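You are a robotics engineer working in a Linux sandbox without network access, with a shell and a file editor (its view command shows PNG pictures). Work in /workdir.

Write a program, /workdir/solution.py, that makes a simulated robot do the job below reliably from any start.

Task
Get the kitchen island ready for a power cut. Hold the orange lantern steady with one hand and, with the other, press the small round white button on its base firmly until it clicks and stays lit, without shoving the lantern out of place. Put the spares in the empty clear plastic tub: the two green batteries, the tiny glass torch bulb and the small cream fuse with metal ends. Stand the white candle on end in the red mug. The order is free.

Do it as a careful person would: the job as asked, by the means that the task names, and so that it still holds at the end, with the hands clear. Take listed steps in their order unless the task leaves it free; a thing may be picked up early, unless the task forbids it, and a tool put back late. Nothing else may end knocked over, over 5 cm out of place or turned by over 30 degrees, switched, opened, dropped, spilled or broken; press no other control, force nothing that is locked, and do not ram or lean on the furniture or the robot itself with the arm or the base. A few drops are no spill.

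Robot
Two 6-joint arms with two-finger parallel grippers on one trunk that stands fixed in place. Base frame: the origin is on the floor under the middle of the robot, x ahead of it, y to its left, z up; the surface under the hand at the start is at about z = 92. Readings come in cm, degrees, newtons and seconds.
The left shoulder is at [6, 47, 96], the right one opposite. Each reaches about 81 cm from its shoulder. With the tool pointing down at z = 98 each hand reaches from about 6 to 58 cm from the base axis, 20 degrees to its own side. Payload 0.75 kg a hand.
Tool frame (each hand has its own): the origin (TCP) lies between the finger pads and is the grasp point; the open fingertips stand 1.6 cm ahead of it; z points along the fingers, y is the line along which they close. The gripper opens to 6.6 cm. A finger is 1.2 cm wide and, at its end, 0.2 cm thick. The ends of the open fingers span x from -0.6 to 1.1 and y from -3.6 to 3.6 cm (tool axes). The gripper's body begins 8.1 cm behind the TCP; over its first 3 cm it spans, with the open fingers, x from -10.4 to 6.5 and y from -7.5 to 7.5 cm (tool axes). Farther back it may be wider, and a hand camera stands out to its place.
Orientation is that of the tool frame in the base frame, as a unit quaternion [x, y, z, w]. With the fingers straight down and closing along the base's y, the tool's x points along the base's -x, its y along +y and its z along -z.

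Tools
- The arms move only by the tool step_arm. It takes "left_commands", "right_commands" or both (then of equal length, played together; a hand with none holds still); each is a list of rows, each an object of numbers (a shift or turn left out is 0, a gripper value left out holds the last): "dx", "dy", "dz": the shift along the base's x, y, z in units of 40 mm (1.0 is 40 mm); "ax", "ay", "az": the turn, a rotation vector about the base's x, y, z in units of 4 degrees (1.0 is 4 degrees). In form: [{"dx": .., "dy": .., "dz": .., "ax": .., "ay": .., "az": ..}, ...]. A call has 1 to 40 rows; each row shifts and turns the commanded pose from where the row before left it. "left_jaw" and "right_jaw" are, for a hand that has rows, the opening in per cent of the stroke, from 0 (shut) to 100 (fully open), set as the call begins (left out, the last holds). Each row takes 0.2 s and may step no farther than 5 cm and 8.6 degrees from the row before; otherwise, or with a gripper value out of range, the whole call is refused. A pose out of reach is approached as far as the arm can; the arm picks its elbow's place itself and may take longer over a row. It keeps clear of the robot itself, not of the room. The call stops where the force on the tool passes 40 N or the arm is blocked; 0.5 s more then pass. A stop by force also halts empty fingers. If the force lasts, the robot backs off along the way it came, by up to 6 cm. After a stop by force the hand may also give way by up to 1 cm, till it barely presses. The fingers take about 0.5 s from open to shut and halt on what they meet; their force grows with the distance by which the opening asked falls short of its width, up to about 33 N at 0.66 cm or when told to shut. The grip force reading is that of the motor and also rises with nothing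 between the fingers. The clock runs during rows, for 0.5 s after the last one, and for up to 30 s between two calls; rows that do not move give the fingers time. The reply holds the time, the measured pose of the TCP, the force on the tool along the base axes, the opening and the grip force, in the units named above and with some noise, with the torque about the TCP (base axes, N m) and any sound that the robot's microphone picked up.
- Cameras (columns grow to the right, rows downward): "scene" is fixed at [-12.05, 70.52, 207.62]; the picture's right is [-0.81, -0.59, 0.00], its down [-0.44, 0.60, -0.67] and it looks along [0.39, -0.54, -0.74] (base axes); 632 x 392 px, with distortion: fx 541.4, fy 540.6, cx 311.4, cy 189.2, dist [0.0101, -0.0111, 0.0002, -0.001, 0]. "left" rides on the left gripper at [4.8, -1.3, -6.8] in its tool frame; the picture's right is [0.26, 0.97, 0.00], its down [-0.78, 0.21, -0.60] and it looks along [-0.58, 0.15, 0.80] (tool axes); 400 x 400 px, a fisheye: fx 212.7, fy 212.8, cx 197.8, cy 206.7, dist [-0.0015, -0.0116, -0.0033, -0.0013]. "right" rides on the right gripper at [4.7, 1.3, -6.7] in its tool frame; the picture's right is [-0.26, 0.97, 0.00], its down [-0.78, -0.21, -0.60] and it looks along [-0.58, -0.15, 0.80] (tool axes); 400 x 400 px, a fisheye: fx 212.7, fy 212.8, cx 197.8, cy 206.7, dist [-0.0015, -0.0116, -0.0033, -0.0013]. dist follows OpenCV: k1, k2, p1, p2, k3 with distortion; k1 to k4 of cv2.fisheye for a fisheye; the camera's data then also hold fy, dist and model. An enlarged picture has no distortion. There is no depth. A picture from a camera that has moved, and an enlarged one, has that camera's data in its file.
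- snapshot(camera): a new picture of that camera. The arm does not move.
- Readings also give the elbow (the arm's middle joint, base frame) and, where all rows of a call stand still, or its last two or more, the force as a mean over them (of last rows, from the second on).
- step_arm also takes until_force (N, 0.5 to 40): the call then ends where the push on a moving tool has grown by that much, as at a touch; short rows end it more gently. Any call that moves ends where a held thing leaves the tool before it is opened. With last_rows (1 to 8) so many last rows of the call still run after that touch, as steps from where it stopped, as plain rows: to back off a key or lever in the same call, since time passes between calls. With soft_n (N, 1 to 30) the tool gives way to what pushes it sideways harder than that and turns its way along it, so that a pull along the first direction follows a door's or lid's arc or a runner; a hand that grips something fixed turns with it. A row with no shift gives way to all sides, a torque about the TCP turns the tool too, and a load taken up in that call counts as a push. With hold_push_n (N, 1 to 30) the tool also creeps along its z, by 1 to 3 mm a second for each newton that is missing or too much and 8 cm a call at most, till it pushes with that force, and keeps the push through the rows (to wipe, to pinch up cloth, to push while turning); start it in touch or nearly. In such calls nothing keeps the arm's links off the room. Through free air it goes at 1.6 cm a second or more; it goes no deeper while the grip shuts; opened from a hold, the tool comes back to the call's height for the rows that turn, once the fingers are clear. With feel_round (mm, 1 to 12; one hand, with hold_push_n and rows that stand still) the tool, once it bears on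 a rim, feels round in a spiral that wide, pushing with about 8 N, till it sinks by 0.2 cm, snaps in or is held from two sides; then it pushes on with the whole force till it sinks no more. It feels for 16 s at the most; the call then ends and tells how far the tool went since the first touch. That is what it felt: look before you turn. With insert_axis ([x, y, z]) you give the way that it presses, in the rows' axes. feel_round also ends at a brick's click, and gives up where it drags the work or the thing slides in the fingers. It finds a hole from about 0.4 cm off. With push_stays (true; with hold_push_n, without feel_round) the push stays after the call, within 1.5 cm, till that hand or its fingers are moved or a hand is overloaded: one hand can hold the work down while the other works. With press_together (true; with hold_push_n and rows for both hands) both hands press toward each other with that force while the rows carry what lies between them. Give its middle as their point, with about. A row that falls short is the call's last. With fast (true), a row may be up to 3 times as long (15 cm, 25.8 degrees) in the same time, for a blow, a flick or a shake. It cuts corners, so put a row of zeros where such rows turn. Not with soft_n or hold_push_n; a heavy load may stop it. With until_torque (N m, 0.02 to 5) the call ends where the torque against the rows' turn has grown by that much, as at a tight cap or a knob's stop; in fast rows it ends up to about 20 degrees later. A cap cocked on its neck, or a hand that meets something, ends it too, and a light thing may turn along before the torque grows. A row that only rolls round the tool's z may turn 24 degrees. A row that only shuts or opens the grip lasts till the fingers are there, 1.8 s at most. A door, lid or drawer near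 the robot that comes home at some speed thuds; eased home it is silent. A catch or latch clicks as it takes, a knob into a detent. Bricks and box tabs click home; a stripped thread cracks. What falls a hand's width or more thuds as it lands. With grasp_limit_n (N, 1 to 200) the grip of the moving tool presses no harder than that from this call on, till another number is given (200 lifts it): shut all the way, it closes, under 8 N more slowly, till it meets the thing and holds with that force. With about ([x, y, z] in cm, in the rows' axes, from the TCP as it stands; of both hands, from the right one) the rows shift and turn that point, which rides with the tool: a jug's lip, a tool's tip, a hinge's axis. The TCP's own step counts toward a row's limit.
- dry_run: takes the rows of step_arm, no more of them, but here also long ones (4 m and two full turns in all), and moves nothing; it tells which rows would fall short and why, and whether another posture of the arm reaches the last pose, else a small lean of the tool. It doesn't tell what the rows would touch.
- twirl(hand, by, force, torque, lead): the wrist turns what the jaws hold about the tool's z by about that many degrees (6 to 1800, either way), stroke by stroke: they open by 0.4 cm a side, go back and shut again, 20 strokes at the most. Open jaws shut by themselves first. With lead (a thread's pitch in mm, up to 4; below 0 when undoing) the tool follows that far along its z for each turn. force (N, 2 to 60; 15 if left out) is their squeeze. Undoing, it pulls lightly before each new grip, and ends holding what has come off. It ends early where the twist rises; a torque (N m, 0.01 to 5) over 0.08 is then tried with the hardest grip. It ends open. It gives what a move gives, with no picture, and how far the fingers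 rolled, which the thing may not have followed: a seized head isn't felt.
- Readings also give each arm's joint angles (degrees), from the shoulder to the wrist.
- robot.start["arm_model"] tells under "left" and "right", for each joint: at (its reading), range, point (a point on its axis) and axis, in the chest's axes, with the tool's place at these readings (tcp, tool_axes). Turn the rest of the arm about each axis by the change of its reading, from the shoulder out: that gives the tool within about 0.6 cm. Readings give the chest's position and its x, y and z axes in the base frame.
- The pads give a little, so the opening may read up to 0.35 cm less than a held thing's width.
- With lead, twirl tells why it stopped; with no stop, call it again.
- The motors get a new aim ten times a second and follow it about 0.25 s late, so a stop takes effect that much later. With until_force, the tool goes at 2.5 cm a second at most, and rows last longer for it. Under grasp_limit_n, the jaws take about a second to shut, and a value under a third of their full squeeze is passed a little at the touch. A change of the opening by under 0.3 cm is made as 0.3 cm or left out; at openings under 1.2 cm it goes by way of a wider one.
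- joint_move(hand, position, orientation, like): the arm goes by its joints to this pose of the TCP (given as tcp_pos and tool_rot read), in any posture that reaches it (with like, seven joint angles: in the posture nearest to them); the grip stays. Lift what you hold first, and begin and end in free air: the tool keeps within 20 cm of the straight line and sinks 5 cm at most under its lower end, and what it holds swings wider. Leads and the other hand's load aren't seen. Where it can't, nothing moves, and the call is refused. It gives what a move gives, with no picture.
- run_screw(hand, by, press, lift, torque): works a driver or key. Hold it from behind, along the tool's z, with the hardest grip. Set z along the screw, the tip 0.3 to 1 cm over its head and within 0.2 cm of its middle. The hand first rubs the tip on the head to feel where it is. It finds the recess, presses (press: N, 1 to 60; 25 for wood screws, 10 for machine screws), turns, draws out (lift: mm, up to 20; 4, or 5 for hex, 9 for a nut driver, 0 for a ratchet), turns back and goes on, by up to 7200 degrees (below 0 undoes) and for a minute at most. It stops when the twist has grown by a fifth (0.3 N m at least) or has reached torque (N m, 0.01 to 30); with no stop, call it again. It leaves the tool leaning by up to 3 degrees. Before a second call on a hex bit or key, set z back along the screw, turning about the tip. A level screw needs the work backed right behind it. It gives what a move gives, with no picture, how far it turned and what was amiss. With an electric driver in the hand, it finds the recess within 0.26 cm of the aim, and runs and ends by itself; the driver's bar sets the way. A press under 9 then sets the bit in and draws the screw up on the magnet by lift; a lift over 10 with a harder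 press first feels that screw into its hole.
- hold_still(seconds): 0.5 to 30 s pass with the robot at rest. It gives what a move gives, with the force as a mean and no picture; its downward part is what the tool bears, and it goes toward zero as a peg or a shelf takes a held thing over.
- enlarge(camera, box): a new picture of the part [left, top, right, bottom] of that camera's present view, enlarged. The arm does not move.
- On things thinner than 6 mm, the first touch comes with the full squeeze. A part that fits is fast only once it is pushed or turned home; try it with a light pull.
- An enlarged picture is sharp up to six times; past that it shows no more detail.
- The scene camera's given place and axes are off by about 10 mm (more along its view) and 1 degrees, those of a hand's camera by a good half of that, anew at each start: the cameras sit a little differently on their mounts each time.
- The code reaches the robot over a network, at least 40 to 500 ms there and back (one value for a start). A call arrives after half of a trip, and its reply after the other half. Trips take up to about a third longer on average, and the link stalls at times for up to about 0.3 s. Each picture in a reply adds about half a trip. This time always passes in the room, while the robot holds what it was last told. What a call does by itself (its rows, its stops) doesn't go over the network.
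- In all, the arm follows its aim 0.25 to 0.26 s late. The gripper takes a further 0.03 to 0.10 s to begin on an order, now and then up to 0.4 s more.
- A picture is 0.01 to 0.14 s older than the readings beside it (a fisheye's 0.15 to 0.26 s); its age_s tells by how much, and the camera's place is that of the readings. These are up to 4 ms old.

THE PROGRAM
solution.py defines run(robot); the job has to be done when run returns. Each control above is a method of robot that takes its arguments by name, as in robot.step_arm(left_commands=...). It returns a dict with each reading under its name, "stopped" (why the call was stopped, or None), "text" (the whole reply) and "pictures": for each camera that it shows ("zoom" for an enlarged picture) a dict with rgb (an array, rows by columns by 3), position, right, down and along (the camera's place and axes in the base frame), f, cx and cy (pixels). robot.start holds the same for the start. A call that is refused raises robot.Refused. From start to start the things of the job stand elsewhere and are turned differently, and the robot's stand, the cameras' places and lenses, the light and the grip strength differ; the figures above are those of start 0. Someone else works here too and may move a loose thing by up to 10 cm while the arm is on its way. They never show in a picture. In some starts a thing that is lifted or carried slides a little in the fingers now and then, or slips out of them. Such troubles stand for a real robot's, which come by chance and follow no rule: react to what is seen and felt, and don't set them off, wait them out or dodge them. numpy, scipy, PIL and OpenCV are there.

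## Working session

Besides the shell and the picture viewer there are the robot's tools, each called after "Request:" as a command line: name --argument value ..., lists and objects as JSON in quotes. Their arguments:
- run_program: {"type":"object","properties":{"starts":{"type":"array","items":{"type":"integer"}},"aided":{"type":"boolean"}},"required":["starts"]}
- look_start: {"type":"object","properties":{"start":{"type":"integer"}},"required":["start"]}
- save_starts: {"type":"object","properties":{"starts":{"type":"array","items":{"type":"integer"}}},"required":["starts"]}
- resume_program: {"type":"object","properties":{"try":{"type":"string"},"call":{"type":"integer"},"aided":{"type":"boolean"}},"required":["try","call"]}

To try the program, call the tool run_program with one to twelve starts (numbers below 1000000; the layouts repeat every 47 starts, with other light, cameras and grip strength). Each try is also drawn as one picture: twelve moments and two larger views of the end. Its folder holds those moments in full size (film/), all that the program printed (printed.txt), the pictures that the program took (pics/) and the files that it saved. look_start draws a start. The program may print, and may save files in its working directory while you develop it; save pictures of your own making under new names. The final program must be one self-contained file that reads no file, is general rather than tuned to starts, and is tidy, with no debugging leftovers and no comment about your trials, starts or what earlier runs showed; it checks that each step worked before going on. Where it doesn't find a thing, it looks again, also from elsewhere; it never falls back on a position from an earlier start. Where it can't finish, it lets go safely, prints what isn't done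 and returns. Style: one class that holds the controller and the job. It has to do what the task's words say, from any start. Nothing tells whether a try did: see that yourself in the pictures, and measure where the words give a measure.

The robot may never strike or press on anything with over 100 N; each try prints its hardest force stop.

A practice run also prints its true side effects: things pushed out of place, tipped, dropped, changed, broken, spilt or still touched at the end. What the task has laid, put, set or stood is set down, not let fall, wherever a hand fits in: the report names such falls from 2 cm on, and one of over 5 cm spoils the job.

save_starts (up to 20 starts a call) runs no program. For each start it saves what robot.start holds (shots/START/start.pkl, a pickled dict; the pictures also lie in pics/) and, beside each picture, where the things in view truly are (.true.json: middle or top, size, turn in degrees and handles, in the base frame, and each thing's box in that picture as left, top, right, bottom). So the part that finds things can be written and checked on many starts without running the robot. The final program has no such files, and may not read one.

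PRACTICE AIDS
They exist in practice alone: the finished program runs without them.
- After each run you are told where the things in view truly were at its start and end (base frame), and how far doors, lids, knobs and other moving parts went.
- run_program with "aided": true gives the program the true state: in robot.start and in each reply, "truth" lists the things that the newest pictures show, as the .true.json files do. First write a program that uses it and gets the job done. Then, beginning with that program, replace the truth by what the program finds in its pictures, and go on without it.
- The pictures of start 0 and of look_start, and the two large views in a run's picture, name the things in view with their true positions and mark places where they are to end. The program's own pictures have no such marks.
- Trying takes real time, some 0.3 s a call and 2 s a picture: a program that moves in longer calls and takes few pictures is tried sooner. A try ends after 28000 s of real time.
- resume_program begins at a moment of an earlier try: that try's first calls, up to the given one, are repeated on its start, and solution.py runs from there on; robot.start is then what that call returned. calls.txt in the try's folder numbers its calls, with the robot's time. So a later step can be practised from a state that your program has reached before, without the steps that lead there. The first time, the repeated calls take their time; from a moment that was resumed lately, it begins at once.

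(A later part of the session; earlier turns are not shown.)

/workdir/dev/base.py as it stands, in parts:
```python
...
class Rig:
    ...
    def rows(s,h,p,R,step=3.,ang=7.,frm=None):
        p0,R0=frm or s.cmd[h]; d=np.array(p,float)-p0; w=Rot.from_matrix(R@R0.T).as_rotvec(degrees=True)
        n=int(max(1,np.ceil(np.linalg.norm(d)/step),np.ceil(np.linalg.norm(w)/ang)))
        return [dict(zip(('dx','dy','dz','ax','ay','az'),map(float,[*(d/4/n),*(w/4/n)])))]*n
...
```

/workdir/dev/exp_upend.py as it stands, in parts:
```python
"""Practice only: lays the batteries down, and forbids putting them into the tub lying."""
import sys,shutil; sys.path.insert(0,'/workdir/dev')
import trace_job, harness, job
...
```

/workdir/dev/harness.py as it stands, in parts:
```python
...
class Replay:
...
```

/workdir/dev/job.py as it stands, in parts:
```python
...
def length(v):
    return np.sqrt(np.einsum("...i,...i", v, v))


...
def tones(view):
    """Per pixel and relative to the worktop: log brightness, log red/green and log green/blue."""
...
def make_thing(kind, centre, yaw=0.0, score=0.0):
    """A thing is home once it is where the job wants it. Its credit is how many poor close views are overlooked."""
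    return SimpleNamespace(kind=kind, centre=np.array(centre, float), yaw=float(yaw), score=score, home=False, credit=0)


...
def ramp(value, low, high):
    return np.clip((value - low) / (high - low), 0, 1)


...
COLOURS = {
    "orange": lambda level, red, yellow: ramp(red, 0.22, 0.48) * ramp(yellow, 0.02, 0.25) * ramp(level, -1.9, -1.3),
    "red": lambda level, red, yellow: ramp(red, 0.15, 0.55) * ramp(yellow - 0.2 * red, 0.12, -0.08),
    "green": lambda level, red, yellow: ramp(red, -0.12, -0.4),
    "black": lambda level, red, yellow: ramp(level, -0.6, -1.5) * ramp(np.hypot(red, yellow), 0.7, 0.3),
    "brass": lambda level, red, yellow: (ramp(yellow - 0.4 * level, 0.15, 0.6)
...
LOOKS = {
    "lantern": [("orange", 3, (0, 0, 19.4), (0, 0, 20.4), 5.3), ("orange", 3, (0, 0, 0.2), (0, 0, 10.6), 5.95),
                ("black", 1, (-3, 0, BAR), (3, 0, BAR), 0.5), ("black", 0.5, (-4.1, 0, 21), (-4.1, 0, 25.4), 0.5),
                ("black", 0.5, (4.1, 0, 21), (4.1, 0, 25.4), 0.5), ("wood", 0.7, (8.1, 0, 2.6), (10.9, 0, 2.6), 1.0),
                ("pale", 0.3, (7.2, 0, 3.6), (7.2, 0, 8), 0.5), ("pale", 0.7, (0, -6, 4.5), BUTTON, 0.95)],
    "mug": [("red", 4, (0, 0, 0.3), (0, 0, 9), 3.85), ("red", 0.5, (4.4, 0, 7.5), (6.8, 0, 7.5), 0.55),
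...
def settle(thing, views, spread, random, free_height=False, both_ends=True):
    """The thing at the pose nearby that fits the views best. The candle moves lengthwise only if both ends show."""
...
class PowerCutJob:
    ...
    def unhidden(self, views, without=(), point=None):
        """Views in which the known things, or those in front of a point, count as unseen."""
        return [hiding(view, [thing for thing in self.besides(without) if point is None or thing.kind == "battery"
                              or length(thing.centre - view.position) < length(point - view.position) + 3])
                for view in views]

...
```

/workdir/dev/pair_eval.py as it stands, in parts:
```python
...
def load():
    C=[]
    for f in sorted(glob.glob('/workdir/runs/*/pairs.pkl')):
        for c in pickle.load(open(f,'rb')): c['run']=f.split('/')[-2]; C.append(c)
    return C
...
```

```bash
cd /workdir; grep -n "confirm battery" runs/048_start337/log.txt runs/030_start243/log.txt runs/025_start113/log.txt | cut -c1-150 | head -16; python3 - <<'E'
import pickle,numpy as np,cv2,re
ims=[]
for run,key in (('048_start337','(6'),('030_start243','(6'),('025_start113','(48')):
    log=pickle.load(open(f'runs/{run}/log.pkl','rb'))
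    idx=[int(l.split()[0]) for l in open(f'runs/{run}/log.txt') if 'confirm battery'+key in l][:2]
    for i in idx:
        p=log[i][2].get('pictures',{}); p=p.get('left') or p.get('right')
        ims.append(p['rgb'])
ims=(ims+[np.zeros_like(ims[0])]*6)[:6]
cv2.imwrite('/tmp/a.png',np.vstack([np.hstack(ims[::2]),np.hstack(ims[1::2])])[...,::-1])
E
```

```text
runs/048_start337/log.txt:16:  33     70s   confirm battery(49.7,42.7,0.0,15) -> battery(49.9,42.8,0.0,15) 0.29 reg err(-0.0,0.1,81) z3.0 t0
runs/048_start337/log.txt:17:  36     74s   confirm battery(49.9,42.8,0.0,15) -> battery(49.7,42.8,0.0,15) 0.36 reg err(-0.2,0.1,81) z3.0 t0
runs/048_start337/log.txt:59:  88    180s    confirm battery(64.5,34.6,0.0,98) -> battery(65.5,34.8,0.0,98) 0.27 reg err(0.8,0.2,160) z3.0 t0
runs/048_start337/log.txt:60:  90    182s    confirm battery(65.5,34.8,0.0,98) -> battery(65.6,34.9,0.0,98) 0.27 reg err(0.9,0.3,160) z3.0 t0
runs/048_start337/log.txt:80: 120    233s   confirm battery(50.4,42.9,0.0,-169) -> battery(50.6,42.8,0.0,-169) 0.48 reg err(-0.3,-0.1,-123) z3.0 t0
runs/048_start337/log.txt:81: 122    235s   confirm battery(50.6,42.8,0.0,-169) -> battery(50.6,42.8,0.0,-169) 0.44 reg err(-0.3,-0.1,-123) z3.0 t0
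runs/048_start337/log.txt:124: 176    331s    confirm battery(50.1,44.4,0.0,135) -> battery(50.4,44.2,0.0,135) 0.45 reg err(-0.2,0.0,165) z3.0 t0
runs/048_start337/log.txt:125: 178    334s    confirm battery(50.4,44.2,0.0,135) -> battery(50.4,44.2,0.0,135) 0.37 reg err(-0.2,0.0,165) z3.0 t0
runs/030_start243/log.txt:62:  91    163s    confirm battery(49.7,42.7,0.0,75) -> battery(49.6,42.8,0.0,75) 0.79 reg err(-0.3,0.1,141) z3.0 t0
runs/030_start243/log.txt:63:  93    165s    confirm battery(49.6,42.8,0.0,75) -> battery(49.6,42.8,0.0,75) 0.77 reg err(-0.3,0.1,141) z3.0 t0
runs/030_start243/log.txt:89: 120    208s    confirm battery(64.5,34.5,0.0,0) -> battery(65.4,34.5,0.0,0) 0.30 reg err(0.7,-0.1,62) z3.0 t0
runs/030_start243/log.txt:90: 122    210s    confirm battery(65.4,34.5,0.0,0) -> battery(65.6,34.6,0.0,0) 0.30 reg err(0.9,0.0,62) z3.0 t0
runs/025_start113/log.txt:347: 369    766s    confirm battery(48.4,27.6,0.0,0) -> battery(48.4,27.6,0.0,0) 0.59 reg err(0.3,0.1,143) z3.0 t0
runs/025_start113/log.txt:348: 371    768s    confirm battery(48.4,27.6,0.0,0) -> battery(48.4,27.6,0.0,0) 0.56 reg err(0.3,0.1,143) z3.0 t0
runs/025_start113/log.txt:370: 405    823s    confirm battery(58.3,18.7,0.0,0) -> battery(58.0,18.7,0.0,0) 0.53 UNREG err(0.2,0.1,-18) z3.0 t0
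runs/025_start113/log.txt:371: 407    825s    confirm battery(58.0,18.7,0.0,0) -> battery(57.8,19.0,0.0,0) 0.54 UNREG err(-0.0,0.4,-18) z3.0 t0
```

View /tmp/a.png

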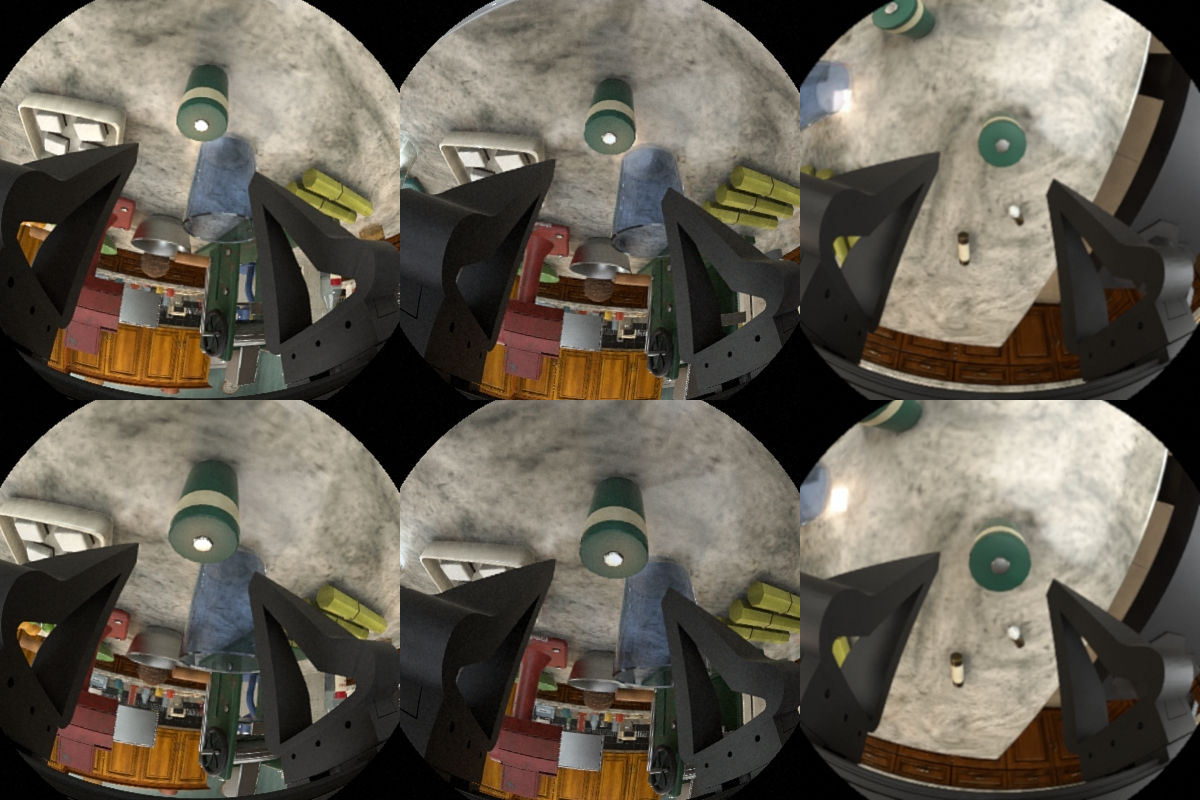

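```bash
cd /workdir; cat > dev/batt_dump.py <<'E'
import sys,pickle,importlib.util,numpy as np
sys.path.insert(0,'/workdir/dev'); import harness
run=sys.argv[1]
spec=importlib.util.spec_from_file_location('j',run+'/job.py'); j=importlib.util.module_from_spec(spec); spec.loader.exec_module(j)
out=[]
class D(j.PowerCutJob):
    raw=[]
    def call(s,c,**k):
        r=super().call(c,**k)
        if r.get('truth') and r.get('pictures'): s.raw=r['truth']
        return r
    def confirm(s,thing,views,**k):
        if thing.kind=='battery':
            vs=s.unhidden(filter(None,views),[thing],thing.centre)
            T=[t['centre'] for t in s.raw if 'battery' in t['name']]
            out.append((run,[j.SimpleNamespace(**{a:b for a,b in vars(v).items() if a not in('arm',)}) for v in vs],j.make_thing('battery',thing.centre),T))
        super().confirm(thing,views,**k)
    def report(s,t): pass
    def deliver(s,kind,*a):
        if kind=='candle': raise harness.End('done')
        super().deliver(kind,*a)
try: D(harness.Replay(run)).run()
except harness.End as e: print(run,e,len(out))
pickle.dump(out,open('/tmp/batt_'+run.split('/')[-1]+'.pkl','wb'))
E
(ls -d runs/030_start243 runs/041_start3{20,21,22,23,24,25,26,27,29,30} runs/024_start55 runs/024_start49 | timeout 560 xargs -P2 -n1 env OMP_NUM_THREADS=1 python3 dev/batt_dump.py) 2>&1 | tail -15
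```

```text
runs/024_start49 done 4
runs/024_start55 done 6
runs/041_start320 done 4
runs/030_start243 done 4
runs/041_start322 done 4
runs/041_start321 done 4
runs/041_start323 done 5
runs/041_start324 done 4
runs/041_start325 done 4
runs/041_start326 done 4
runs/041_start327 done 4
runs/041_start329 done 4
runs/041_start330 done 4
```

```bash
cd /workdir; cat > dev/batt_eval.py <<'E'
import sys,pickle,glob; sys.path.insert(0,'/workdir/dev')
import job; from job import *
np.set_printoptions(suppress=True,linewidth=200,precision=2)
cases=[c for f in sorted(glob.glob('/tmp/batt_*.pkl')) for c in pickle.load(open(f,'rb'))]
G=COLOURS['green']; L=LOOKS['battery']
variants={'now':(G,L),
 'noblue':(lambda l,r,y:ramp(r,-.12,-.4)*ramp(y,-.25,-.1),L),
 'noblue+soft':(lambda l,r,y:ramp(r,-.05,-.3)*ramp(y,-.25,-.1),L),
 'noblue+band':(lambda l,r,y:ramp(r,-.12,-.4)*ramp(y,-.25,-.1),L+[("green",1,(0,0,0),(0,0,4.1),1.68)]),
 'noblue+pip':(lambda l,r,y:ramp(r,-.12,-.4)*ramp(y,-.25,-.1),L+[("white",0.4,(0,0,5.9),(0,0,6.1),0.45)])}
res={}
for n,(g,l) in variants.items():
    COLOURS['green']=g; LOOKS['battery']=l; rows=[]
    for run,vs,t,T in cases:
        for v in vs: v.cues={'tones':tones(v)}
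        f=settle(t,vs,0.7,np.random.default_rng(0)); T=np.array(T); tr=T[length(T-t.centre).argmin()]
        rows.append([*(f.centre-tr)[:2],f.score,length((tr-t.centre)[:2])])
    res[n]=np.array(rows)
ok=res['now'][:,3]<2
for n,a in res.items():
    e=length(a[ok,:2]); print(n,'err',np.percentile(e,[50,80,95,100]),'score',np.percentile(a[ok,2],[0,5,20,50]),'absent',a[~ok,2])
for i in np.argsort(res['now'][:,2])[:10]: print(cases[i][0][5:],*[a[i,:3] for a in res.values()])
E
python3 dev/batt_eval.py
```

```text
now err [0.43 0.84 1.28 1.49] score [0.24 0.31 0.41 0.55] absent [0.79 0.   0.02]
noblue err [0.43 0.85 1.28 1.49] score [0.24 0.31 0.41 0.55] absent [0.79 0.   0.02]
noblue+soft err [0.41 0.78 1.22 1.43] score [0.4  0.46 0.57 0.66] absent [0.86 0.   0.02]
noblue+band err [0.65 0.99 1.38 1.78] score [0.31 0.32 0.43 0.53] absent [0.82 0.   0.01]
noblue+pip err [0.38 0.81 1.29 1.5 ] score [0.28 0.33 0.47 0.55] absent [0.12 0.02 0.01]
024_start55 [ 1.86 -5.37  0.  ] [ 1.86 -5.37  0.  ] [ 1.87 -5.38  0.  ] [ 1.86 -5.37  0.  ] [ 1.5  -5.06  0.02]
041_start323 [ 1.63 -4.44  0.02] [ 1.63 -4.44  0.02] [ 1.63 -4.49  0.02] [ 1.65 -4.42  0.01] [ 1.64 -4.42  0.01]
024_start49 [-0.16 -0.31  0.24] [-0.16 -0.31  0.24] [-0.16 -0.34  0.44] [ 0.44 -0.37  0.33] [-0.19 -0.33  0.32]
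030_start243 [ 0.36 -0.08  0.28] [ 0.36 -0.08  0.28] [-0.18 -0.07  0.45] [ 0.66 -0.14  0.31] [-0.21 -0.06  0.32]
030_start243 [0.85 0.01 0.3 ] [0.85 0.01 0.3 ] [-0.1  -0.08  0.4 ] [ 0.82 -0.    0.31] [-0.14 -0.06  0.28]
041_start325 [-0.02  0.19  0.31] [-0.02  0.19  0.31] [-0.03  0.16  0.53] [-0.53 -0.58  0.4 ] [-0.01  0.19  0.38]
024_start55 [-0.06 -0.24  0.32] [-0.06 -0.24  0.32] [-0.05 -0.25  0.47] [-0.   -0.23  0.34] [-0.07 -0.24  0.39]
024_start49 [ 0.31 -0.31  0.33] [ 0.31 -0.31  0.33] [-0.1  -0.31  0.46] [ 0.48 -0.38  0.32] [-0.1  -0.28  0.34]
041_start325 [-0.02  0.16  0.33] [-0.02  0.16  0.33] [-0.04  0.16  0.55] [-0.45 -0.47  0.39] [-0.02  0.16  0.4 ]
024_start55 [ 0.26 -0.26  0.35] [ 0.26 -0.26  0.35] [ 0.01 -0.24  0.49] [ 0.26 -0.24  0.37] [ 0.15 -0.24  0.41]
```

```bash
cd /workdir; ls; ls src dev; md5sum solution.py dev/final_v1.py dev/job.py; wc -l src/* dev/job.py; cat dev/full.py; cat dev/build.sh
```

```text
dev
pics
runs
shots
solution.py
src
start0
dev:
__pycache__
aid.py
aims.py
ba0.py
ba1.py
base.py
batt_dump.py
batt_err.py
batt_eval.py
build.sh
calls.py
data.py
edges.pkl
edit.py
empty_eval.py
evalfind.py
exp_crank.py
exp_lantern1.py
exp_latch.py
exp_pairs.py
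exp_swing.py
exp_turned.py
exp_upend.py
feas.py
feas2.py
feas3.py
feas4.py
feas5.py
final_v1.py
full.py
glow.py
grip.py
harness.py
held.py
held_est.py
held_eval.py
heldshow.py
inside.py
inside_eval.py
inside_eval2.py
inside_eval3.py
inside_eval4.py
inside_eval5.py
job.py
jq.py
lan.py
lant.py
lantern_only.py
lastpics.py
litshow.py
m.png
montage.py
o.txt
owed.py
pair_eval.py
phantom.py
pics.py
pp.py
press.py
reach.py
reg0.py
rel.py
replay.py
show.sh
showsurvey.py
stiff.py
tab.py
trace_job.py
truth.py
tubs.py
verdict.py
why.py

src:
00_head.py
10_geom.py
20_views.py
30_things.py
35_find.py
40_ctrl.py
50_see.py
60_track.py
70_carry.py
80_lantern.py
90_main.py
99_run.py
10e6f986a9f7e6a7ec217181994a6116  solution.py
10e6f986a9f7e6a7ec217181994a6116  dev/final_v1.py
62450442784cbce06a4c7a676d390c73  dev/job.py
    42 src/00_head.py
   246 src/10_geom.py
   263 src/20_views.py
   138 src/30_things.py
   264 src/35_find.py
   296 src/40_ctrl.py
   206 src/50_see.py
   147 src/60_track.py
   288 src/70_carry.py
   235 src/80_lantern.py
    50 src/90_main.py
     4 src/99_run.py
  2179 dev/job.py
  4358 total
import sys,shutil; sys.path.insert(0,'/workdir/dev')
import trace_job, harness
def run(robot):
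    shutil.copy('/workdir/dev/job.py','job.py')
    harness.main(robot, lambda r: trace_job.Traced(r).run())
#!/bin/bash
cat /workdir/src/[0-9]*.py > /workdir/dev/job.py && python3 -m py_compile /workdir/dev/job.py
```

```bash
cd /workdir; cat src/00_head.py src/10_geom.py src/20_views.py
```

```text
"""Gets the kitchen island ready for a power cut.

The scene camera's pictures are joined into a chart of the worktop's grain.
Each hand picture is matched to that chart, which tells where the hand truly
is. Things are found by fitting simple solids to their colours and edges, and
every move is planned against those solids.

Lengths are in cm, angles in degrees and forces in N, all in the base frame.
"""
from types import SimpleNamespace

import cv2
import numpy as np
from scipy.optimize import least_squares
from scipy.spatial.transform import Rotation

TOP = 92.0                              # height of the worktop
UP = np.array([0.0, 0.0, 1.0])
DOWN = np.diag([-1.0, 1.0, -1.0])       # the tool, pointing straight down
CELL = 0.12                             # size of a cell of the chart
CHART_LOW = np.array([20.0, -80.0])
CHART_SHAPE = (600, 1320)
WORK_LOW, WORK_HIGH = np.array([28.0, -62.0]), np.array([74.0, 60.0])
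FREE_DEPTH = 28.0                       # of the worktop's front strip, which holds only the job's things

STROKE = 6.6                            # full opening of a gripper
TIP = np.array([0.25, 0.0, 1.6])        # middle of the fingertips, tool frame
TIP_HALF_WIDTH = 0.5
JOINT_SPREAD = np.array([1.5, 1.0, 1.0, 4.0, 1.5, 2.0])    # likely errors of the joints' readings
STIFFNESS = np.array([6.0, 2.6, 7.0, 1.2, 0.9, 0.4])       # of the joints, N m a degree
JOINT_WEIGHTS = np.array([2.0, 1.5, 1.2, 0.5, 0.7, 0.3])   # how much each joint's turn sweeps
POSE_SPREAD = np.array([0.2, 0.2, 0.2, 0.5, 0.5, 0.5])     # likely errors of the pose once those are known

BAR = 26.2                              # height of the lantern's handle
BUTTON = np.array([0.0, -6.6, 4.5])     # middle of the button's face, lantern frame
TUB_STRAIGHT, TUB_CORNER, TUB_HEIGHT = 3.7, 2.2, 7.0
TUB_FLOOR, MUG_FLOOR = 0.4, 0.6
RELIEF = 6.0                            # share of the lantern's weight that a hand takes up to move it


class Setback(Exception):
    """A step did not work and may be tried afresh."""


# ---------------------------------------------------------------- geometry

def unit(v):
    v = np.asarray(v, float)
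    return v / (np.linalg.norm(v, axis=-1, keepdims=True) + 1e-12)


def length(v):
    return np.sqrt(np.einsum("...i,...i", v, v))


def turn(vector):
    """The rotation matrix of a rotation vector."""
    return Rotation.from_rotvec(vector, degrees=True).as_matrix()


def turn_between(start, end):
    """The rotation vector that takes one orientation to another."""
    return Rotation.from_matrix(end @ np.swapaxes(start, -1, -2)).as_rotvec(degrees=True)


def about(axis, angle):
    """Rotation matrices about the x (0), y (1) or z (2) axis."""
    angle = np.radians(angle)
    i, j = (axis + 1) % 3, (axis + 2) % 3
    matrix = np.zeros(np.shape(angle) + (3, 3))
    matrix[..., axis, axis] = 1
    matrix[..., i, i] = matrix[..., j, j] = np.cos(angle)
    matrix[..., j, i] = np.sin(angle)
    matrix[..., i, j] = -np.sin(angle)
    return matrix


def heading(angle):
    return about(2, angle)[..., 0]


def bearing(v):
    return np.degrees(np.arctan2(v[..., 1], v[..., 0]))


def wrap(angle):
    return (angle + 180) % 360 - 180


def frame(z, y):
    """Tool orientations that point along z and close as nearly as may be along y."""
    z = unit(z)
    x = unit(np.cross(y, z))
    return np.stack(np.broadcast_arrays(x, np.cross(z, x), z), axis=-1)


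def at_height(point, height):
    return np.array([point[0], point[1], TOP + height])


def among(options, index):
    """Some or one of a set of options, whose properties are arrays."""
    return SimpleNamespace(**{name: values[index] for name, values in vars(options).items()})


def cheapest(plans):
    """The cheapest of some plans, or None if none is possible."""
    return min((plan for plan in plans if plan and np.isfinite(plan.cost)), key=lambda plan: plan.cost, default=None)


def ring(centre, axis, radius, count=24):
    a = unit(np.cross(axis, UP if abs(unit(axis)[2]) < 0.9 else [1.0, 0, 0]))
    b = np.cross(unit(axis), a)
    angle = np.linspace(0, 2 * np.pi, count, endpoint=False)[:, None]
    return centre + radius * (a * np.cos(angle) + b * np.sin(angle))


# -------------------------------------------------------------- kinematics

def make_arm(name, start):
    """An arm's dimensions and state. Mirrored joints are given a common sense."""
    model = start["arm_model"][name]
    joints = [i for i, (low, high) in enumerate(model["range"]) if high > low]
    points, axes = np.array(model["point"])[joints], np.array(model["axis"])[joints]
    shoulder, elbow, wrist, tcp = points[1], points[2], points[4], np.array(model["tcp"])
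    sense = np.ones(6)
    sense[[0, 3, 5]] = np.sign([axes[0] @ UP, axes[3] @ (wrist - elbow), axes[5] @ (tcp - wrist)])
    q = np.array(model["at"])[joints] * sense
    lean = np.degrees(np.arctan2((elbow - shoulder) @ heading(q[0]), (elbow - shoulder)[2]))
    limits = np.sort(np.array(model["range"])[joints] * sense[:, None], axis=1)
    return SimpleNamespace(
        name=name, joints=joints, sense=sense, low=limits[:, 0], high=limits[:, 1],
        shoulder=shoulder + start["chest position"], crook=lean - q[1],
        links=length([elbow - shoulder, wrist - elbow, tcp - wrist]),
        way=np.ones(6), friction=np.full(6, 0.8), aim=None, burden=np.zeros(3),
        offsets=np.zeros(6), slip=np.zeros(6), fixes=[], lens=None, lens_axes=None, lens_error=np.zeros(3),
        opening=STROKE, held=None, way_out=None)


def chain(arm, q):
    """Elbow, wrist and TCP positions, and the forearm's and the tool's orientations."""
    q = np.asarray(q, float)
    swing = about(2, q[..., 0])
    elbow = arm.shoulder + arm.links[0] * (swing @ about(1, q[..., 1] + arm.crook))[..., 2]
    forearm = swing @ about(1, q[..., 1] + q[..., 2]) @ about(2, q[..., 3])
    wrist = elbow + arm.links[1] * forearm[..., 2]
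    tool = forearm @ about(1, q[..., 4]) @ about(2, q[..., 5])
    return elbow, wrist, wrist + arm.links[2] * tool[..., 2], forearm, tool


def forward(arm, q):
    _, _, tcp, _, tool = chain(arm, q)
    return tcp, tool


def inverse(arm, tcp, tool, branch):
    """Joint angles for tool poses; branch is the sign of the wrist's bend."""
    upper, lower, hand = arm.links
    reach = tcp - hand * tool[..., 2] - arm.shoulder
    span = length(reach)
    bend = np.arccos(np.clip((span ** 2 - upper ** 2 - lower ** 2) / (2 * upper * lower), -1, 1))
    lean = np.arccos(reach[..., 2] / span) - np.arctan2(lower * np.sin(bend), upper + lower * np.cos(bend))
    swing, lean, bend = bearing(reach), np.degrees(lean), np.degrees(bend)
    rest = np.swapaxes(about(2, swing) @ about(1, lean + bend), -1, -2) @ tool
    roll = np.arctan2(branch * rest[..., 1, 2], branch * rest[..., 0, 2])
    pitch = branch * np.arccos(np.clip(rest[..., 2, 2], -1, 1))
    spin = np.arctan2(branch * rest[..., 2, 1], -branch * rest[..., 2, 0])
    return np.stack([swing, lean - arm.crook, bend + arm.crook, *np.degrees([roll, pitch, spin])], axis=-1)


def comfort(arm, q):
    """Degrees to the nearest joint limit or singular posture; negative if there is none to spare."""
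    motor = q - arm.offsets
    limits = np.minimum(motor - arm.low - 4, arm.high - 4 - motor).min(axis=-1)
    elbow = np.minimum(q[..., 2] - arm.crook - 27, 150 - q[..., 2])
    return np.minimum(limits, np.minimum(elbow, np.abs(q[..., 4]) - 11))


def effort(start, end):
    """A small cost for going from one posture to another, most for bending the wrist the other way."""
    return np.abs(end - start) @ [1, 1, 1, 1, 1, 0.6] / 100 + (start[..., 4] * end[..., 4] < 0)


def joint_torques(arm, q, force):
    """The torques (N m) with which the fingertips exert a force."""
    elbow, wrist, tcp, forearm, tool = chain(arm, q)
    across = about(2, q[0])[:, 1]
    axes = np.array([UP, across, across, forearm[:, 2], forearm[:, 1], tool[:, 2]])
    levers = tcp + tool @ TIP - np.array([arm.shoulder, arm.shoulder, elbow, wrist, wrist, wrist])
    return np.cross(axes, levers) @ force / 100


def trail(arm, q, way):
    """How far the aim has to lead each joint that moves forward (way 1) or backward (-1)."""
    reach = length((chain(arm, q)[1] - arm.shoulder)[:2])
    sag = np.array([0, 0.3 + 0.018 * reach, 0.3, 0, 0.1, 0])
    return way * arm.friction * [0.2, 0.14 + 0.018 * reach, 0.45, 0.3, 0.3, 0.3] - sag


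# -------------------------------------------------------------- collisions

def hand_spheres(arm, opening):
    """Spheres (x, y, z, radius) in the tool frame that cover the hand."""
    side = 1 if arm.shoulder[1] < 0 else -1
    spheres = [(0, 0, -20, 4.0), (0, 0, -15.5, 3.8), (-1, 0, -11.5, 3.3), (-5, 0, -11.3, 2.2),
               (-8.2, 0, -11, 3.2), (5.2, 1.45 * side, -7.6, 1.4), (3.3, 1.45 * side, -8.1, 0.8)]
    spheres += [(x, y, -8.5, 1.45) for x in (-1.2, 1.2) for y in np.linspace(-6.4, 6.4, 7)]
    for back, radius in ((0.15, 0.15), (0.7, 0.26), (1.4, 0.4), (2.3, 0.58), (3.5, 0.82), (5.0, 1.12), (7.0, 1.3)):
        spread = min(TIP_HALF_WIDTH + 0.35 * back, 2.8) - radius
        middle = TIP[0] * max(0.0, 1 - back / 7)
        spheres += [(middle + x, sign * (opening / 2 + radius), TIP[2] - back, radius)
                    for x in (-spread, 0, spread) for sign in (-1, 1)]
    return np.array(spheres, float)


def arm_spheres(arm, q, opening, load=None):
    """Centres and radii of the spheres that cover an arm, its hand and the load, given as spheres in the tool frame."""
    elbow, wrist, tcp, _, tool = chain(arm, q)
    local = hand_spheres(arm, opening)
    if load is not None:
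        local = np.vstack([local, load])
    hand = tcp[..., None, :] + local[:, :3] @ np.swapaxes(tool, -1, -2)
    links = [arm.shoulder + (elbow - arm.shoulder) * t for t in (0.6, 0.8, 1.0)]
    links += [elbow + (wrist - elbow) * t for t in (0.17, 0.33, 0.5, 0.67, 0.83)]
    centres = np.concatenate([np.stack(links, axis=-2), hand], axis=-2)
    return centres, np.r_[np.full(len(links), 3.8), local[:, 3]]


def box_distance(a, b):
    """Signed distance from a rectangle, given how far a point lies beyond each pair of sides."""
    return np.hypot(np.maximum(a, 0), np.maximum(b, 0)) + np.minimum(np.maximum(a, b), 0)


def cylinder(start, end, radius):
    """A cylinder with flat ends, as a distance function."""
    axis, middle, half = unit(end - start), (start + end) / 2, length(end - start) / 2

    def distance(p):
        along = (p - middle) @ axis
        return box_distance(length(p - middle - along[..., None] * axis) - radius, np.abs(along) - half)
    return distance


def rod(start, end, radius):
    """A rod with round ends, as a distance function."""
    def distance(p):
        along = np.clip(np.sum((p - start) * (end - start), axis=-1) / (length(end - start) ** 2 + 1e-9), 0, 1)
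        return length(p - start - along[..., None] * (end - start)) - radius
    return distance


MAST = rod(np.array([-3.0, 0, TOP]), np.array([-3.0, 0, 200]), 9.0)


def worktop(p):
    return p[..., 2] - TOP


def eased(solid, point, radius=3.0):
    """A solid that gives way round a point where the fingertips are meant to come close."""
    return lambda p: solid(p) + radius / 2 * np.exp(-(length(p - point) / radius) ** 4)


def clearance(centres, radii, solids):
    """The least gap between sets of spheres and any of the solids."""
    gap = np.full(centres.shape[:-2], 8.0)
    for solid in solids:
        if centres.size and solid(centres[..., ::9, :]).min() < 22:
            gap = np.minimum(gap, (solid(centres) - radii).min(axis=-1))
    return gap


def arm_solids(arm, q):
    """An arm at rest, as solids for the other one to avoid."""
    elbow, wrist, tcp, _, tool = chain(arm, q)
    half = arm.opening / 2 + 1
    rods = [((0, 0, -20), (0, 0, -11.5), 4.0), ((-3, 0, -11), (-8.2, 0, -11), 3.2),
            ((0, -6, -8.5), (0, 6, -8.5), 2.7), ((0, 0, -8), (5.2, 0, -7.6), 2.9),
            ((0, -half, -4.5), (0, half, -4.5), 3.0), ((0, -half, 0.3), (0, half, 0.3), 1.4)]
    return ([rod(arm.shoulder, elbow, 4.5), rod(elbow, wrist, 4.0)]
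            + [rod(tcp + tool @ start, tcp + tool @ end, radius) for start, end, radius in rods])


def own_gap(arm, q, centres, radii):
    """The gap between a hand, with its load, and the links of its own arm."""
    elbow, wrist = (point[..., None, :] for point in chain(arm, q)[:2])
    links = [rod(elbow, wrist, 2.8), rod(arm.shoulder, elbow, 4.0), rod(arm.shoulder - 12 * UP, arm.shoulder, 9.0)]
    return clearance(centres[..., 11:, :], radii[11:], links)


# ------------------------------------------------------- cameras and chart

def make_view(picture):
    """A picture with its camera; seen marks the pixels that show the room."""
    rgb = picture["rgb"]
    return SimpleNamespace(
        rgb=rgb, seen=np.ones(rgb.shape[:2], np.uint8), cues={}, white=None,
        position=np.array(picture["position"], float),
        axes=Rotation.from_matrix(np.stack([picture[a] for a in ("right", "down", "along")], 1)).as_matrix(),
        focal=np.array([picture["f"], picture.get("fy", picture["f"])]),
        centre=np.array([picture["cx"], picture["cy"]]),
        model=picture.get("model"), dist=picture.get("dist"))


def posed(view, position, axes):
    """The view with its camera at another pose."""
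    return SimpleNamespace(**{**vars(view), "position": position, "axes": axes})


def moved(view, change):
    """The view with its camera shifted and turned."""
    return posed(view, view.position + change[:3], turn(change[3:]) @ view.axes)


def project(view, points):
    """The pixels at which a view shows some points."""
    x, y, z = np.moveaxis((points - view.position) @ view.axes, -1, 0)
    k = view.dist
    if view.model == "fisheye":
        off = np.hypot(x, y) + 1e-9
        angle = np.minimum(np.arctan2(off, z), 1.5)
        a2 = angle ** 2
        scale = angle * (1 + a2 * (k[0] + a2 * (k[1] + a2 * (k[2] + a2 * k[3])))) / off
        x, y = x * scale, y * scale
    else:
        x, y = x / np.maximum(z, 0.1), y / np.maximum(z, 0.1)
        if view.model == "radial":
            r2 = np.minimum(x * x + y * y, 2)
            scale = 1 + r2 * (k[0] + r2 * (k[1] + r2 * k[4]))
            x, y = (x * scale + 2 * k[2] * x * y + k[3] * (r2 + 2 * x * x),
                    y * scale + k[2] * (r2 + 2 * y * y) + 2 * k[3] * x * y)
    return view.centre + view.focal * np.stack([x, y], axis=-1)


def sample(image, pixels):
    """An image's values at some pixels; zero outside it."""
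    count = pixels.size // 2
    grid = np.resize(np.clip(pixels, -9, 9999).astype(np.float32), (count // 256 + 1, 256, 2))
    values = cv2.remap(image.astype(np.float32, copy=False), grid, None, cv2.INTER_LINEAR)
    return values.reshape((-1,) + image.shape[2:])[:count].reshape(pixels.shape[:-1] + image.shape[2:])


def blur(image, sigma):
    return cv2.GaussianBlur(image.astype(np.float32, copy=False), (0, 0), sigma)


def masked_blur(image, mask, sigma):
    return blur(image * mask, sigma) / (blur(mask, sigma) + 1e-3)


def grow(mask, radius):
    """A mask widened by some pixels, or narrowed if the radius is negative."""
    kernel = cv2.getStructuringElement(cv2.MORPH_ELLIPSE, (2 * abs(radius) + 1,) * 2)
    return (cv2.dilate if radius > 0 else cv2.erode)(mask.astype(np.uint8), kernel)


def paint(canvas, pixels, value):
    """Fills the convex outline of some pixels."""
    hull = cv2.convexHull(np.round(np.clip(pixels, -3000, 3000) * 16).astype(np.int32))
    cv2.fillConvexPoly(canvas, hull, value, cv2.LINE_8, 4)


def finger_outline(side, opening):
    """Points along the edges of one finger, in the tool frame."""
    back = np.linspace(0, 7.5, 16)
    spread = np.minimum(TIP_HALF_WIDTH + 0.36 * back, 2.9)
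    middle = TIP[0] * (1 - back / 7.5)
    faces = (0.05 * back, np.minimum(0.15 + 0.43 * back, 2.7))
    return np.vstack([np.stack([middle + edge * spread, side * (opening / 2 + face), TIP[2] - back], 1)
                      for edge in (-1, 1) for face in faces])


def plane_grid(low, shape, height=0.0, cell=CELL):
    x, y = np.meshgrid(*(low[i] + cell * np.arange(shape[i]) for i in (0, 1)), indexing="ij")
    return np.stack([x, y, np.full_like(x, TOP + height)], axis=-1)


def footprint(view, slope=2.2):
    """The window of the chart that a view shows well, its points, pixels and valid cells."""
    coarse = plane_grid(CHART_LOW, np.array(CHART_SHAPE) // 12, cell=12 * CELL)

    def shown(points):
        pixels, ray = project(view, points), points - view.position
        return pixels, (sample(view.seen, pixels) > 0.99) & (length(ray[..., :2]) < -slope * ray[..., 2])

    cells = 12 * np.argwhere(shown(coarse)[1])
    if len(cells) < 8:
        return None
    low, high = np.maximum(cells.min(0) - 12, 0), np.minimum(cells.max(0) + 12, CHART_SHAPE)
    points = plane_grid(CHART_LOW + CELL * low, high - low)
    return (slice(low[0], high[0]), slice(low[1], high[1])), points, *shown(points)


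def worktop_colour(view):
    """The colour of the worktop in a view: the commonest bright, greyish one on its plane."""
    points = plane_grid(WORK_LOW, (WORK_HIGH - WORK_LOW).astype(int) * 2, cell=0.5)
    pixels = project(view, points)
    colours = sample(view.rgb, pixels)[sample(view.seen, pixels) > 0.99]
    if len(colours) < 200:
        colours = view.rgb[view.seen > 0].astype(float)
    level = colours.mean(1)
    grey = np.ptp(colours, axis=1) < 0.33 * level + 1
    if grey.sum() < 50:
        return np.full(3, 170.0)
    return np.median(colours[grey & (level > 0.72 * np.percentile(level[grey], 85))], axis=0)


def tones(view):
    """Per pixel and relative to the worktop: log brightness, log red/green and log green/blue."""
    if "tones" not in view.cues:
        logs = np.log((view.rgb + np.float32(6)) / (view.white + 6).astype(np.float32))
        view.cues["tones"] = np.stack([np.log(np.exp(logs).mean(2)), logs[..., 0] - logs[..., 1],
                                       logs[..., 1] - logs[..., 2]], axis=-1)
    return view.cues["tones"]


def grain(view):
    """The worktop's grain as seen from above: window, points, pixels, pattern and valid cells."""
    found = footprint(view)
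    if found is None:
        return None
    window, points, pixels, valid = found
    tone = sample(tones(view), pixels)
    soft = blur(tone, 1.5)
    valid = grow(valid & (soft[..., 0] > -0.85) & (length(soft[..., 1:]) < 0.17), -2).astype(np.float32)
    detail = masked_blur(tone[..., 0], valid, 1.2) - masked_blur(tone[..., 0], valid, 5)
    strength = np.sqrt(masked_blur(detail ** 2, valid, 12) + 5e-5)
    return window, points, pixels, np.clip(detail / strength, -2, 2) * valid, valid


def match_grain(chart, view, search, half):
    """Finds patches of a view in the chart. Gives where they seem to lie, where they do, and their number."""
    found = grain(view)
    if found is None:
        return np.zeros((0, 3)), np.zeros((0, 3)), 0
    window, points, _, pattern, valid = found
    padded = cv2.copyMakeBorder(chart, *[search + half] * 4, cv2.BORDER_CONSTANT, value=0)
    usable = cv2.blur(valid * (chart[window] != 0), (2 * half,) * 2, borderType=cv2.BORDER_CONSTANT) > 0.65
    usable[:half], usable[-half:], usable[:, :half], usable[:, -half:] = False, False, False, False
    stride = int(np.clip(np.sqrt(usable.sum() / 220), half // 2, 40))
    tried = stride * np.argwhere(usable[::stride, ::stride])
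    seems, lies = [], []
    for i, j in tried:
        patch = pattern[i - half:i + half, j - half:j + half]
        row, col, size = i + window[0].start, j + window[1].start, 2 * (search + half)
        fit = cv2.matchTemplate(padded[row:row + size, col:col + size], patch, cv2.TM_CCORR)
        a, b = np.unravel_index(fit.argmax(), fit.shape)
        if 0 < min(a, b) and max(a, b) < 2 * search and fit[a, b] > 0.3 * np.sum(patch ** 2):
            fine = [(low - high) / (2 * (low - 2 * peak + high) - 1e-9)
                    for low, peak, high in (fit[a - 1:a + 2, b], fit[a, b - 1:b + 2])]
            seems.append(points[i, j])
            lies.append(points[i, j] + CELL * np.array([a - search + fine[0], b - search + fine[1], 0]))
    return np.array(seems), np.array(lies), len(tried)


def register(chart, view, doubt):
    """Corrects a hand camera's pose by the chart, or gives None if the match is poor.

    doubt is how many times the usual error the pose may be off.
    """
    change, spread = np.zeros(6), doubt * np.array([0.5, 0.5, 0.5, 1.0, 1.0, 1.0])
    for search, half, tolerance in ((int(20 * doubt), 18, 0.2 + 0.1 * doubt), (9, 13, 0.2), (4, 13, 0.15)):
        guess = moved(view, change)
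        seems, lies, tried = match_grain(chart, guess, search, half)
        if len(seems) < 10:
            return None
        agree = cv2.findHomography(seems[:, :2], lies[:, :2], cv2.RANSAC, tolerance, maxIters=6000)[1].ravel() > 0
        if agree.sum() < 10:
            return None
        points, pixels = lies[agree], project(guess, seems[agree])
        change = least_squares(lambda c: np.r_[(project(moved(view, c), points) - pixels).ravel() / 1.5, c / spread],
                               change, loss="soft_l1", f_scale=0.5).x
    fixed = moved(view, change)
    misfit = np.median(length(project(fixed, points) - pixels))
    if len(points) < max(14, 0.45 * tried) or misfit > 1.5 or np.abs(change / spread).max() > 5:
        return None
    fixed.points, fixed.pixels = points, pixels
    return fixed


def finger_corners(opening):
    """The corners of both fingertips that face the hand camera, in the tool frame."""
    return np.array([TIP + [TIP_HALF_WIDTH, side * (opening / 2 + 0.1), 0] for side in (-1, 1)])


def camera_offset(views, opening):
    """How far a hand camera sits from its given place, judged by where it sees the open fingertips.

    The views are given in the tool frame. Only the fingers are dark in all of them.
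    """
    level = np.max([tones(view)[..., 0] for view in views], axis=0)
    level = cv2.resize(np.exp(np.minimum(level, 0)), None, fx=4, fy=4, interpolation=cv2.INTER_CUBIC)
    view, corners, found = views[0], finger_corners(opening), []
    blobs = cv2.connectedComponents(grow(grow(level < 0.55, -3), 3))[1]
    for side, corner in zip((-1, 1), corners):
        expected = project(view, corner)
        edges = unit(project(view, corner + np.array([[-1, 0, 0], [0.36, 0.43 * side, -1]])) - expected)
        rows, cols = np.nonzero(blobs)
        pixels = (np.stack([cols, rows], 1) - 1.5) / 4
        labels = blobs[rows, cols]
        body = length(pixels - project(view, corner + [0, 0.9 * side, -2.5])) < 45
        if not body.any():
            return None
        pixels = pixels[(labels == np.bincount(labels[body]).argmax()) & (length(pixels - expected) < 60)]
        if not len(pixels):
            return None
        ahead = pixels @ -unit(edges.sum(0))
        found.append(pixels[ahead > ahead.max() - 0.3].mean(0))
    fit = least_squares(lambda shift: (project(view, corners - shift) - found).ravel(), np.zeros(3))
    return fit.x if np.abs(fit.fun).max() < 3.5 and length(fit.x) < 4 else None


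def front_edge(view):
    """The x of the worktop's edge that faces the robot, beyond which the darker floor shows."""
    points = plane_grid([CHART_LOW[0], -50], (170, 400), cell=0.25)
    pixels = project(view, points)
    levels, seen = np.exp(sample(tones(view), pixels)[..., 0]), sample(view.seen, pixels) > 0.99
    profile = [np.percentile(row[shown], 65) if shown.sum() > 20 else 0 for row, shown in zip(levels, seen)]
    return points[np.argmin(np.cumsum(np.minimum(profile, 1) - 0.76)), 0, 0]


def spaced(low, high, size):
    """Where to begin pieces of a size so that they cover a range and overlap a little."""
    count = max(1, int(np.ceil((high - low - 0.06 * size) / (0.94 * size))))
    return np.linspace(low, high - size, count) if count > 1 else [(low + high - size) / 2]


def mosaic(tiles, whole):
    """Joins enlargements of one camera, evening out their exposure by its whole picture."""
    focal = tiles[0].focal
    corners = np.array([(corner - tile.centre) / tile.focal * focal for tile in tiles
                        for corner in (np.zeros(2), np.array(tile.rgb.shape[1::-1]))])
    centre, size = -corners.min(0), tuple(np.ptp(corners, axis=0).astype(int).tolist())
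    total, weight = np.zeros(size[::-1] + (3,), np.float32), np.zeros(size[::-1], np.float32)
    for tile in tiles:
        rows, cols = tile.rgb.shape[:2]
        pixels = np.stack(np.meshgrid(np.arange(8, cols, 8), np.arange(8, rows, 8)), axis=-1).astype(float)
        rays = np.dstack([(pixels - tile.centre) / tile.focal, np.ones(pixels.shape[:2])]) @ tile.axes.T
        own, wanted = sample(blur(tile.rgb, 2), pixels), sample(whole.rgb, project(whole, tile.position + 100 * rays))
        usable = (own.min(2) > 40) & (own.max(2) < 245) & (wanted.min(2) > 40)
        gain = np.median(wanted[usable] / own[usable], axis=0) if usable.sum() > 20 else np.ones(3)
        scale = focal / tile.focal
        warp = np.c_[np.diag(scale), centre - scale * tile.centre]
        inside = np.minimum.outer(np.minimum(np.arange(rows), np.arange(rows)[::-1]),
                                  np.minimum(np.arange(cols), np.arange(cols)[::-1]))
        share = cv2.warpAffine(np.clip(inside - 2, 0, 20).astype(np.float32), warp, size)
        evened = (tile.rgb * gain).astype(np.float32)
        total += share[..., None] * cv2.warpAffine(evened, warp, size, flags=cv2.INTER_CUBIC)
        weight += share
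    return SimpleNamespace(**{**vars(tiles[0]), "centre": centre, "seen": (weight > 0).astype(np.uint8),
                              "rgb": np.clip(total / np.maximum(weight, 1e-6)[..., None], 0, None)})
```

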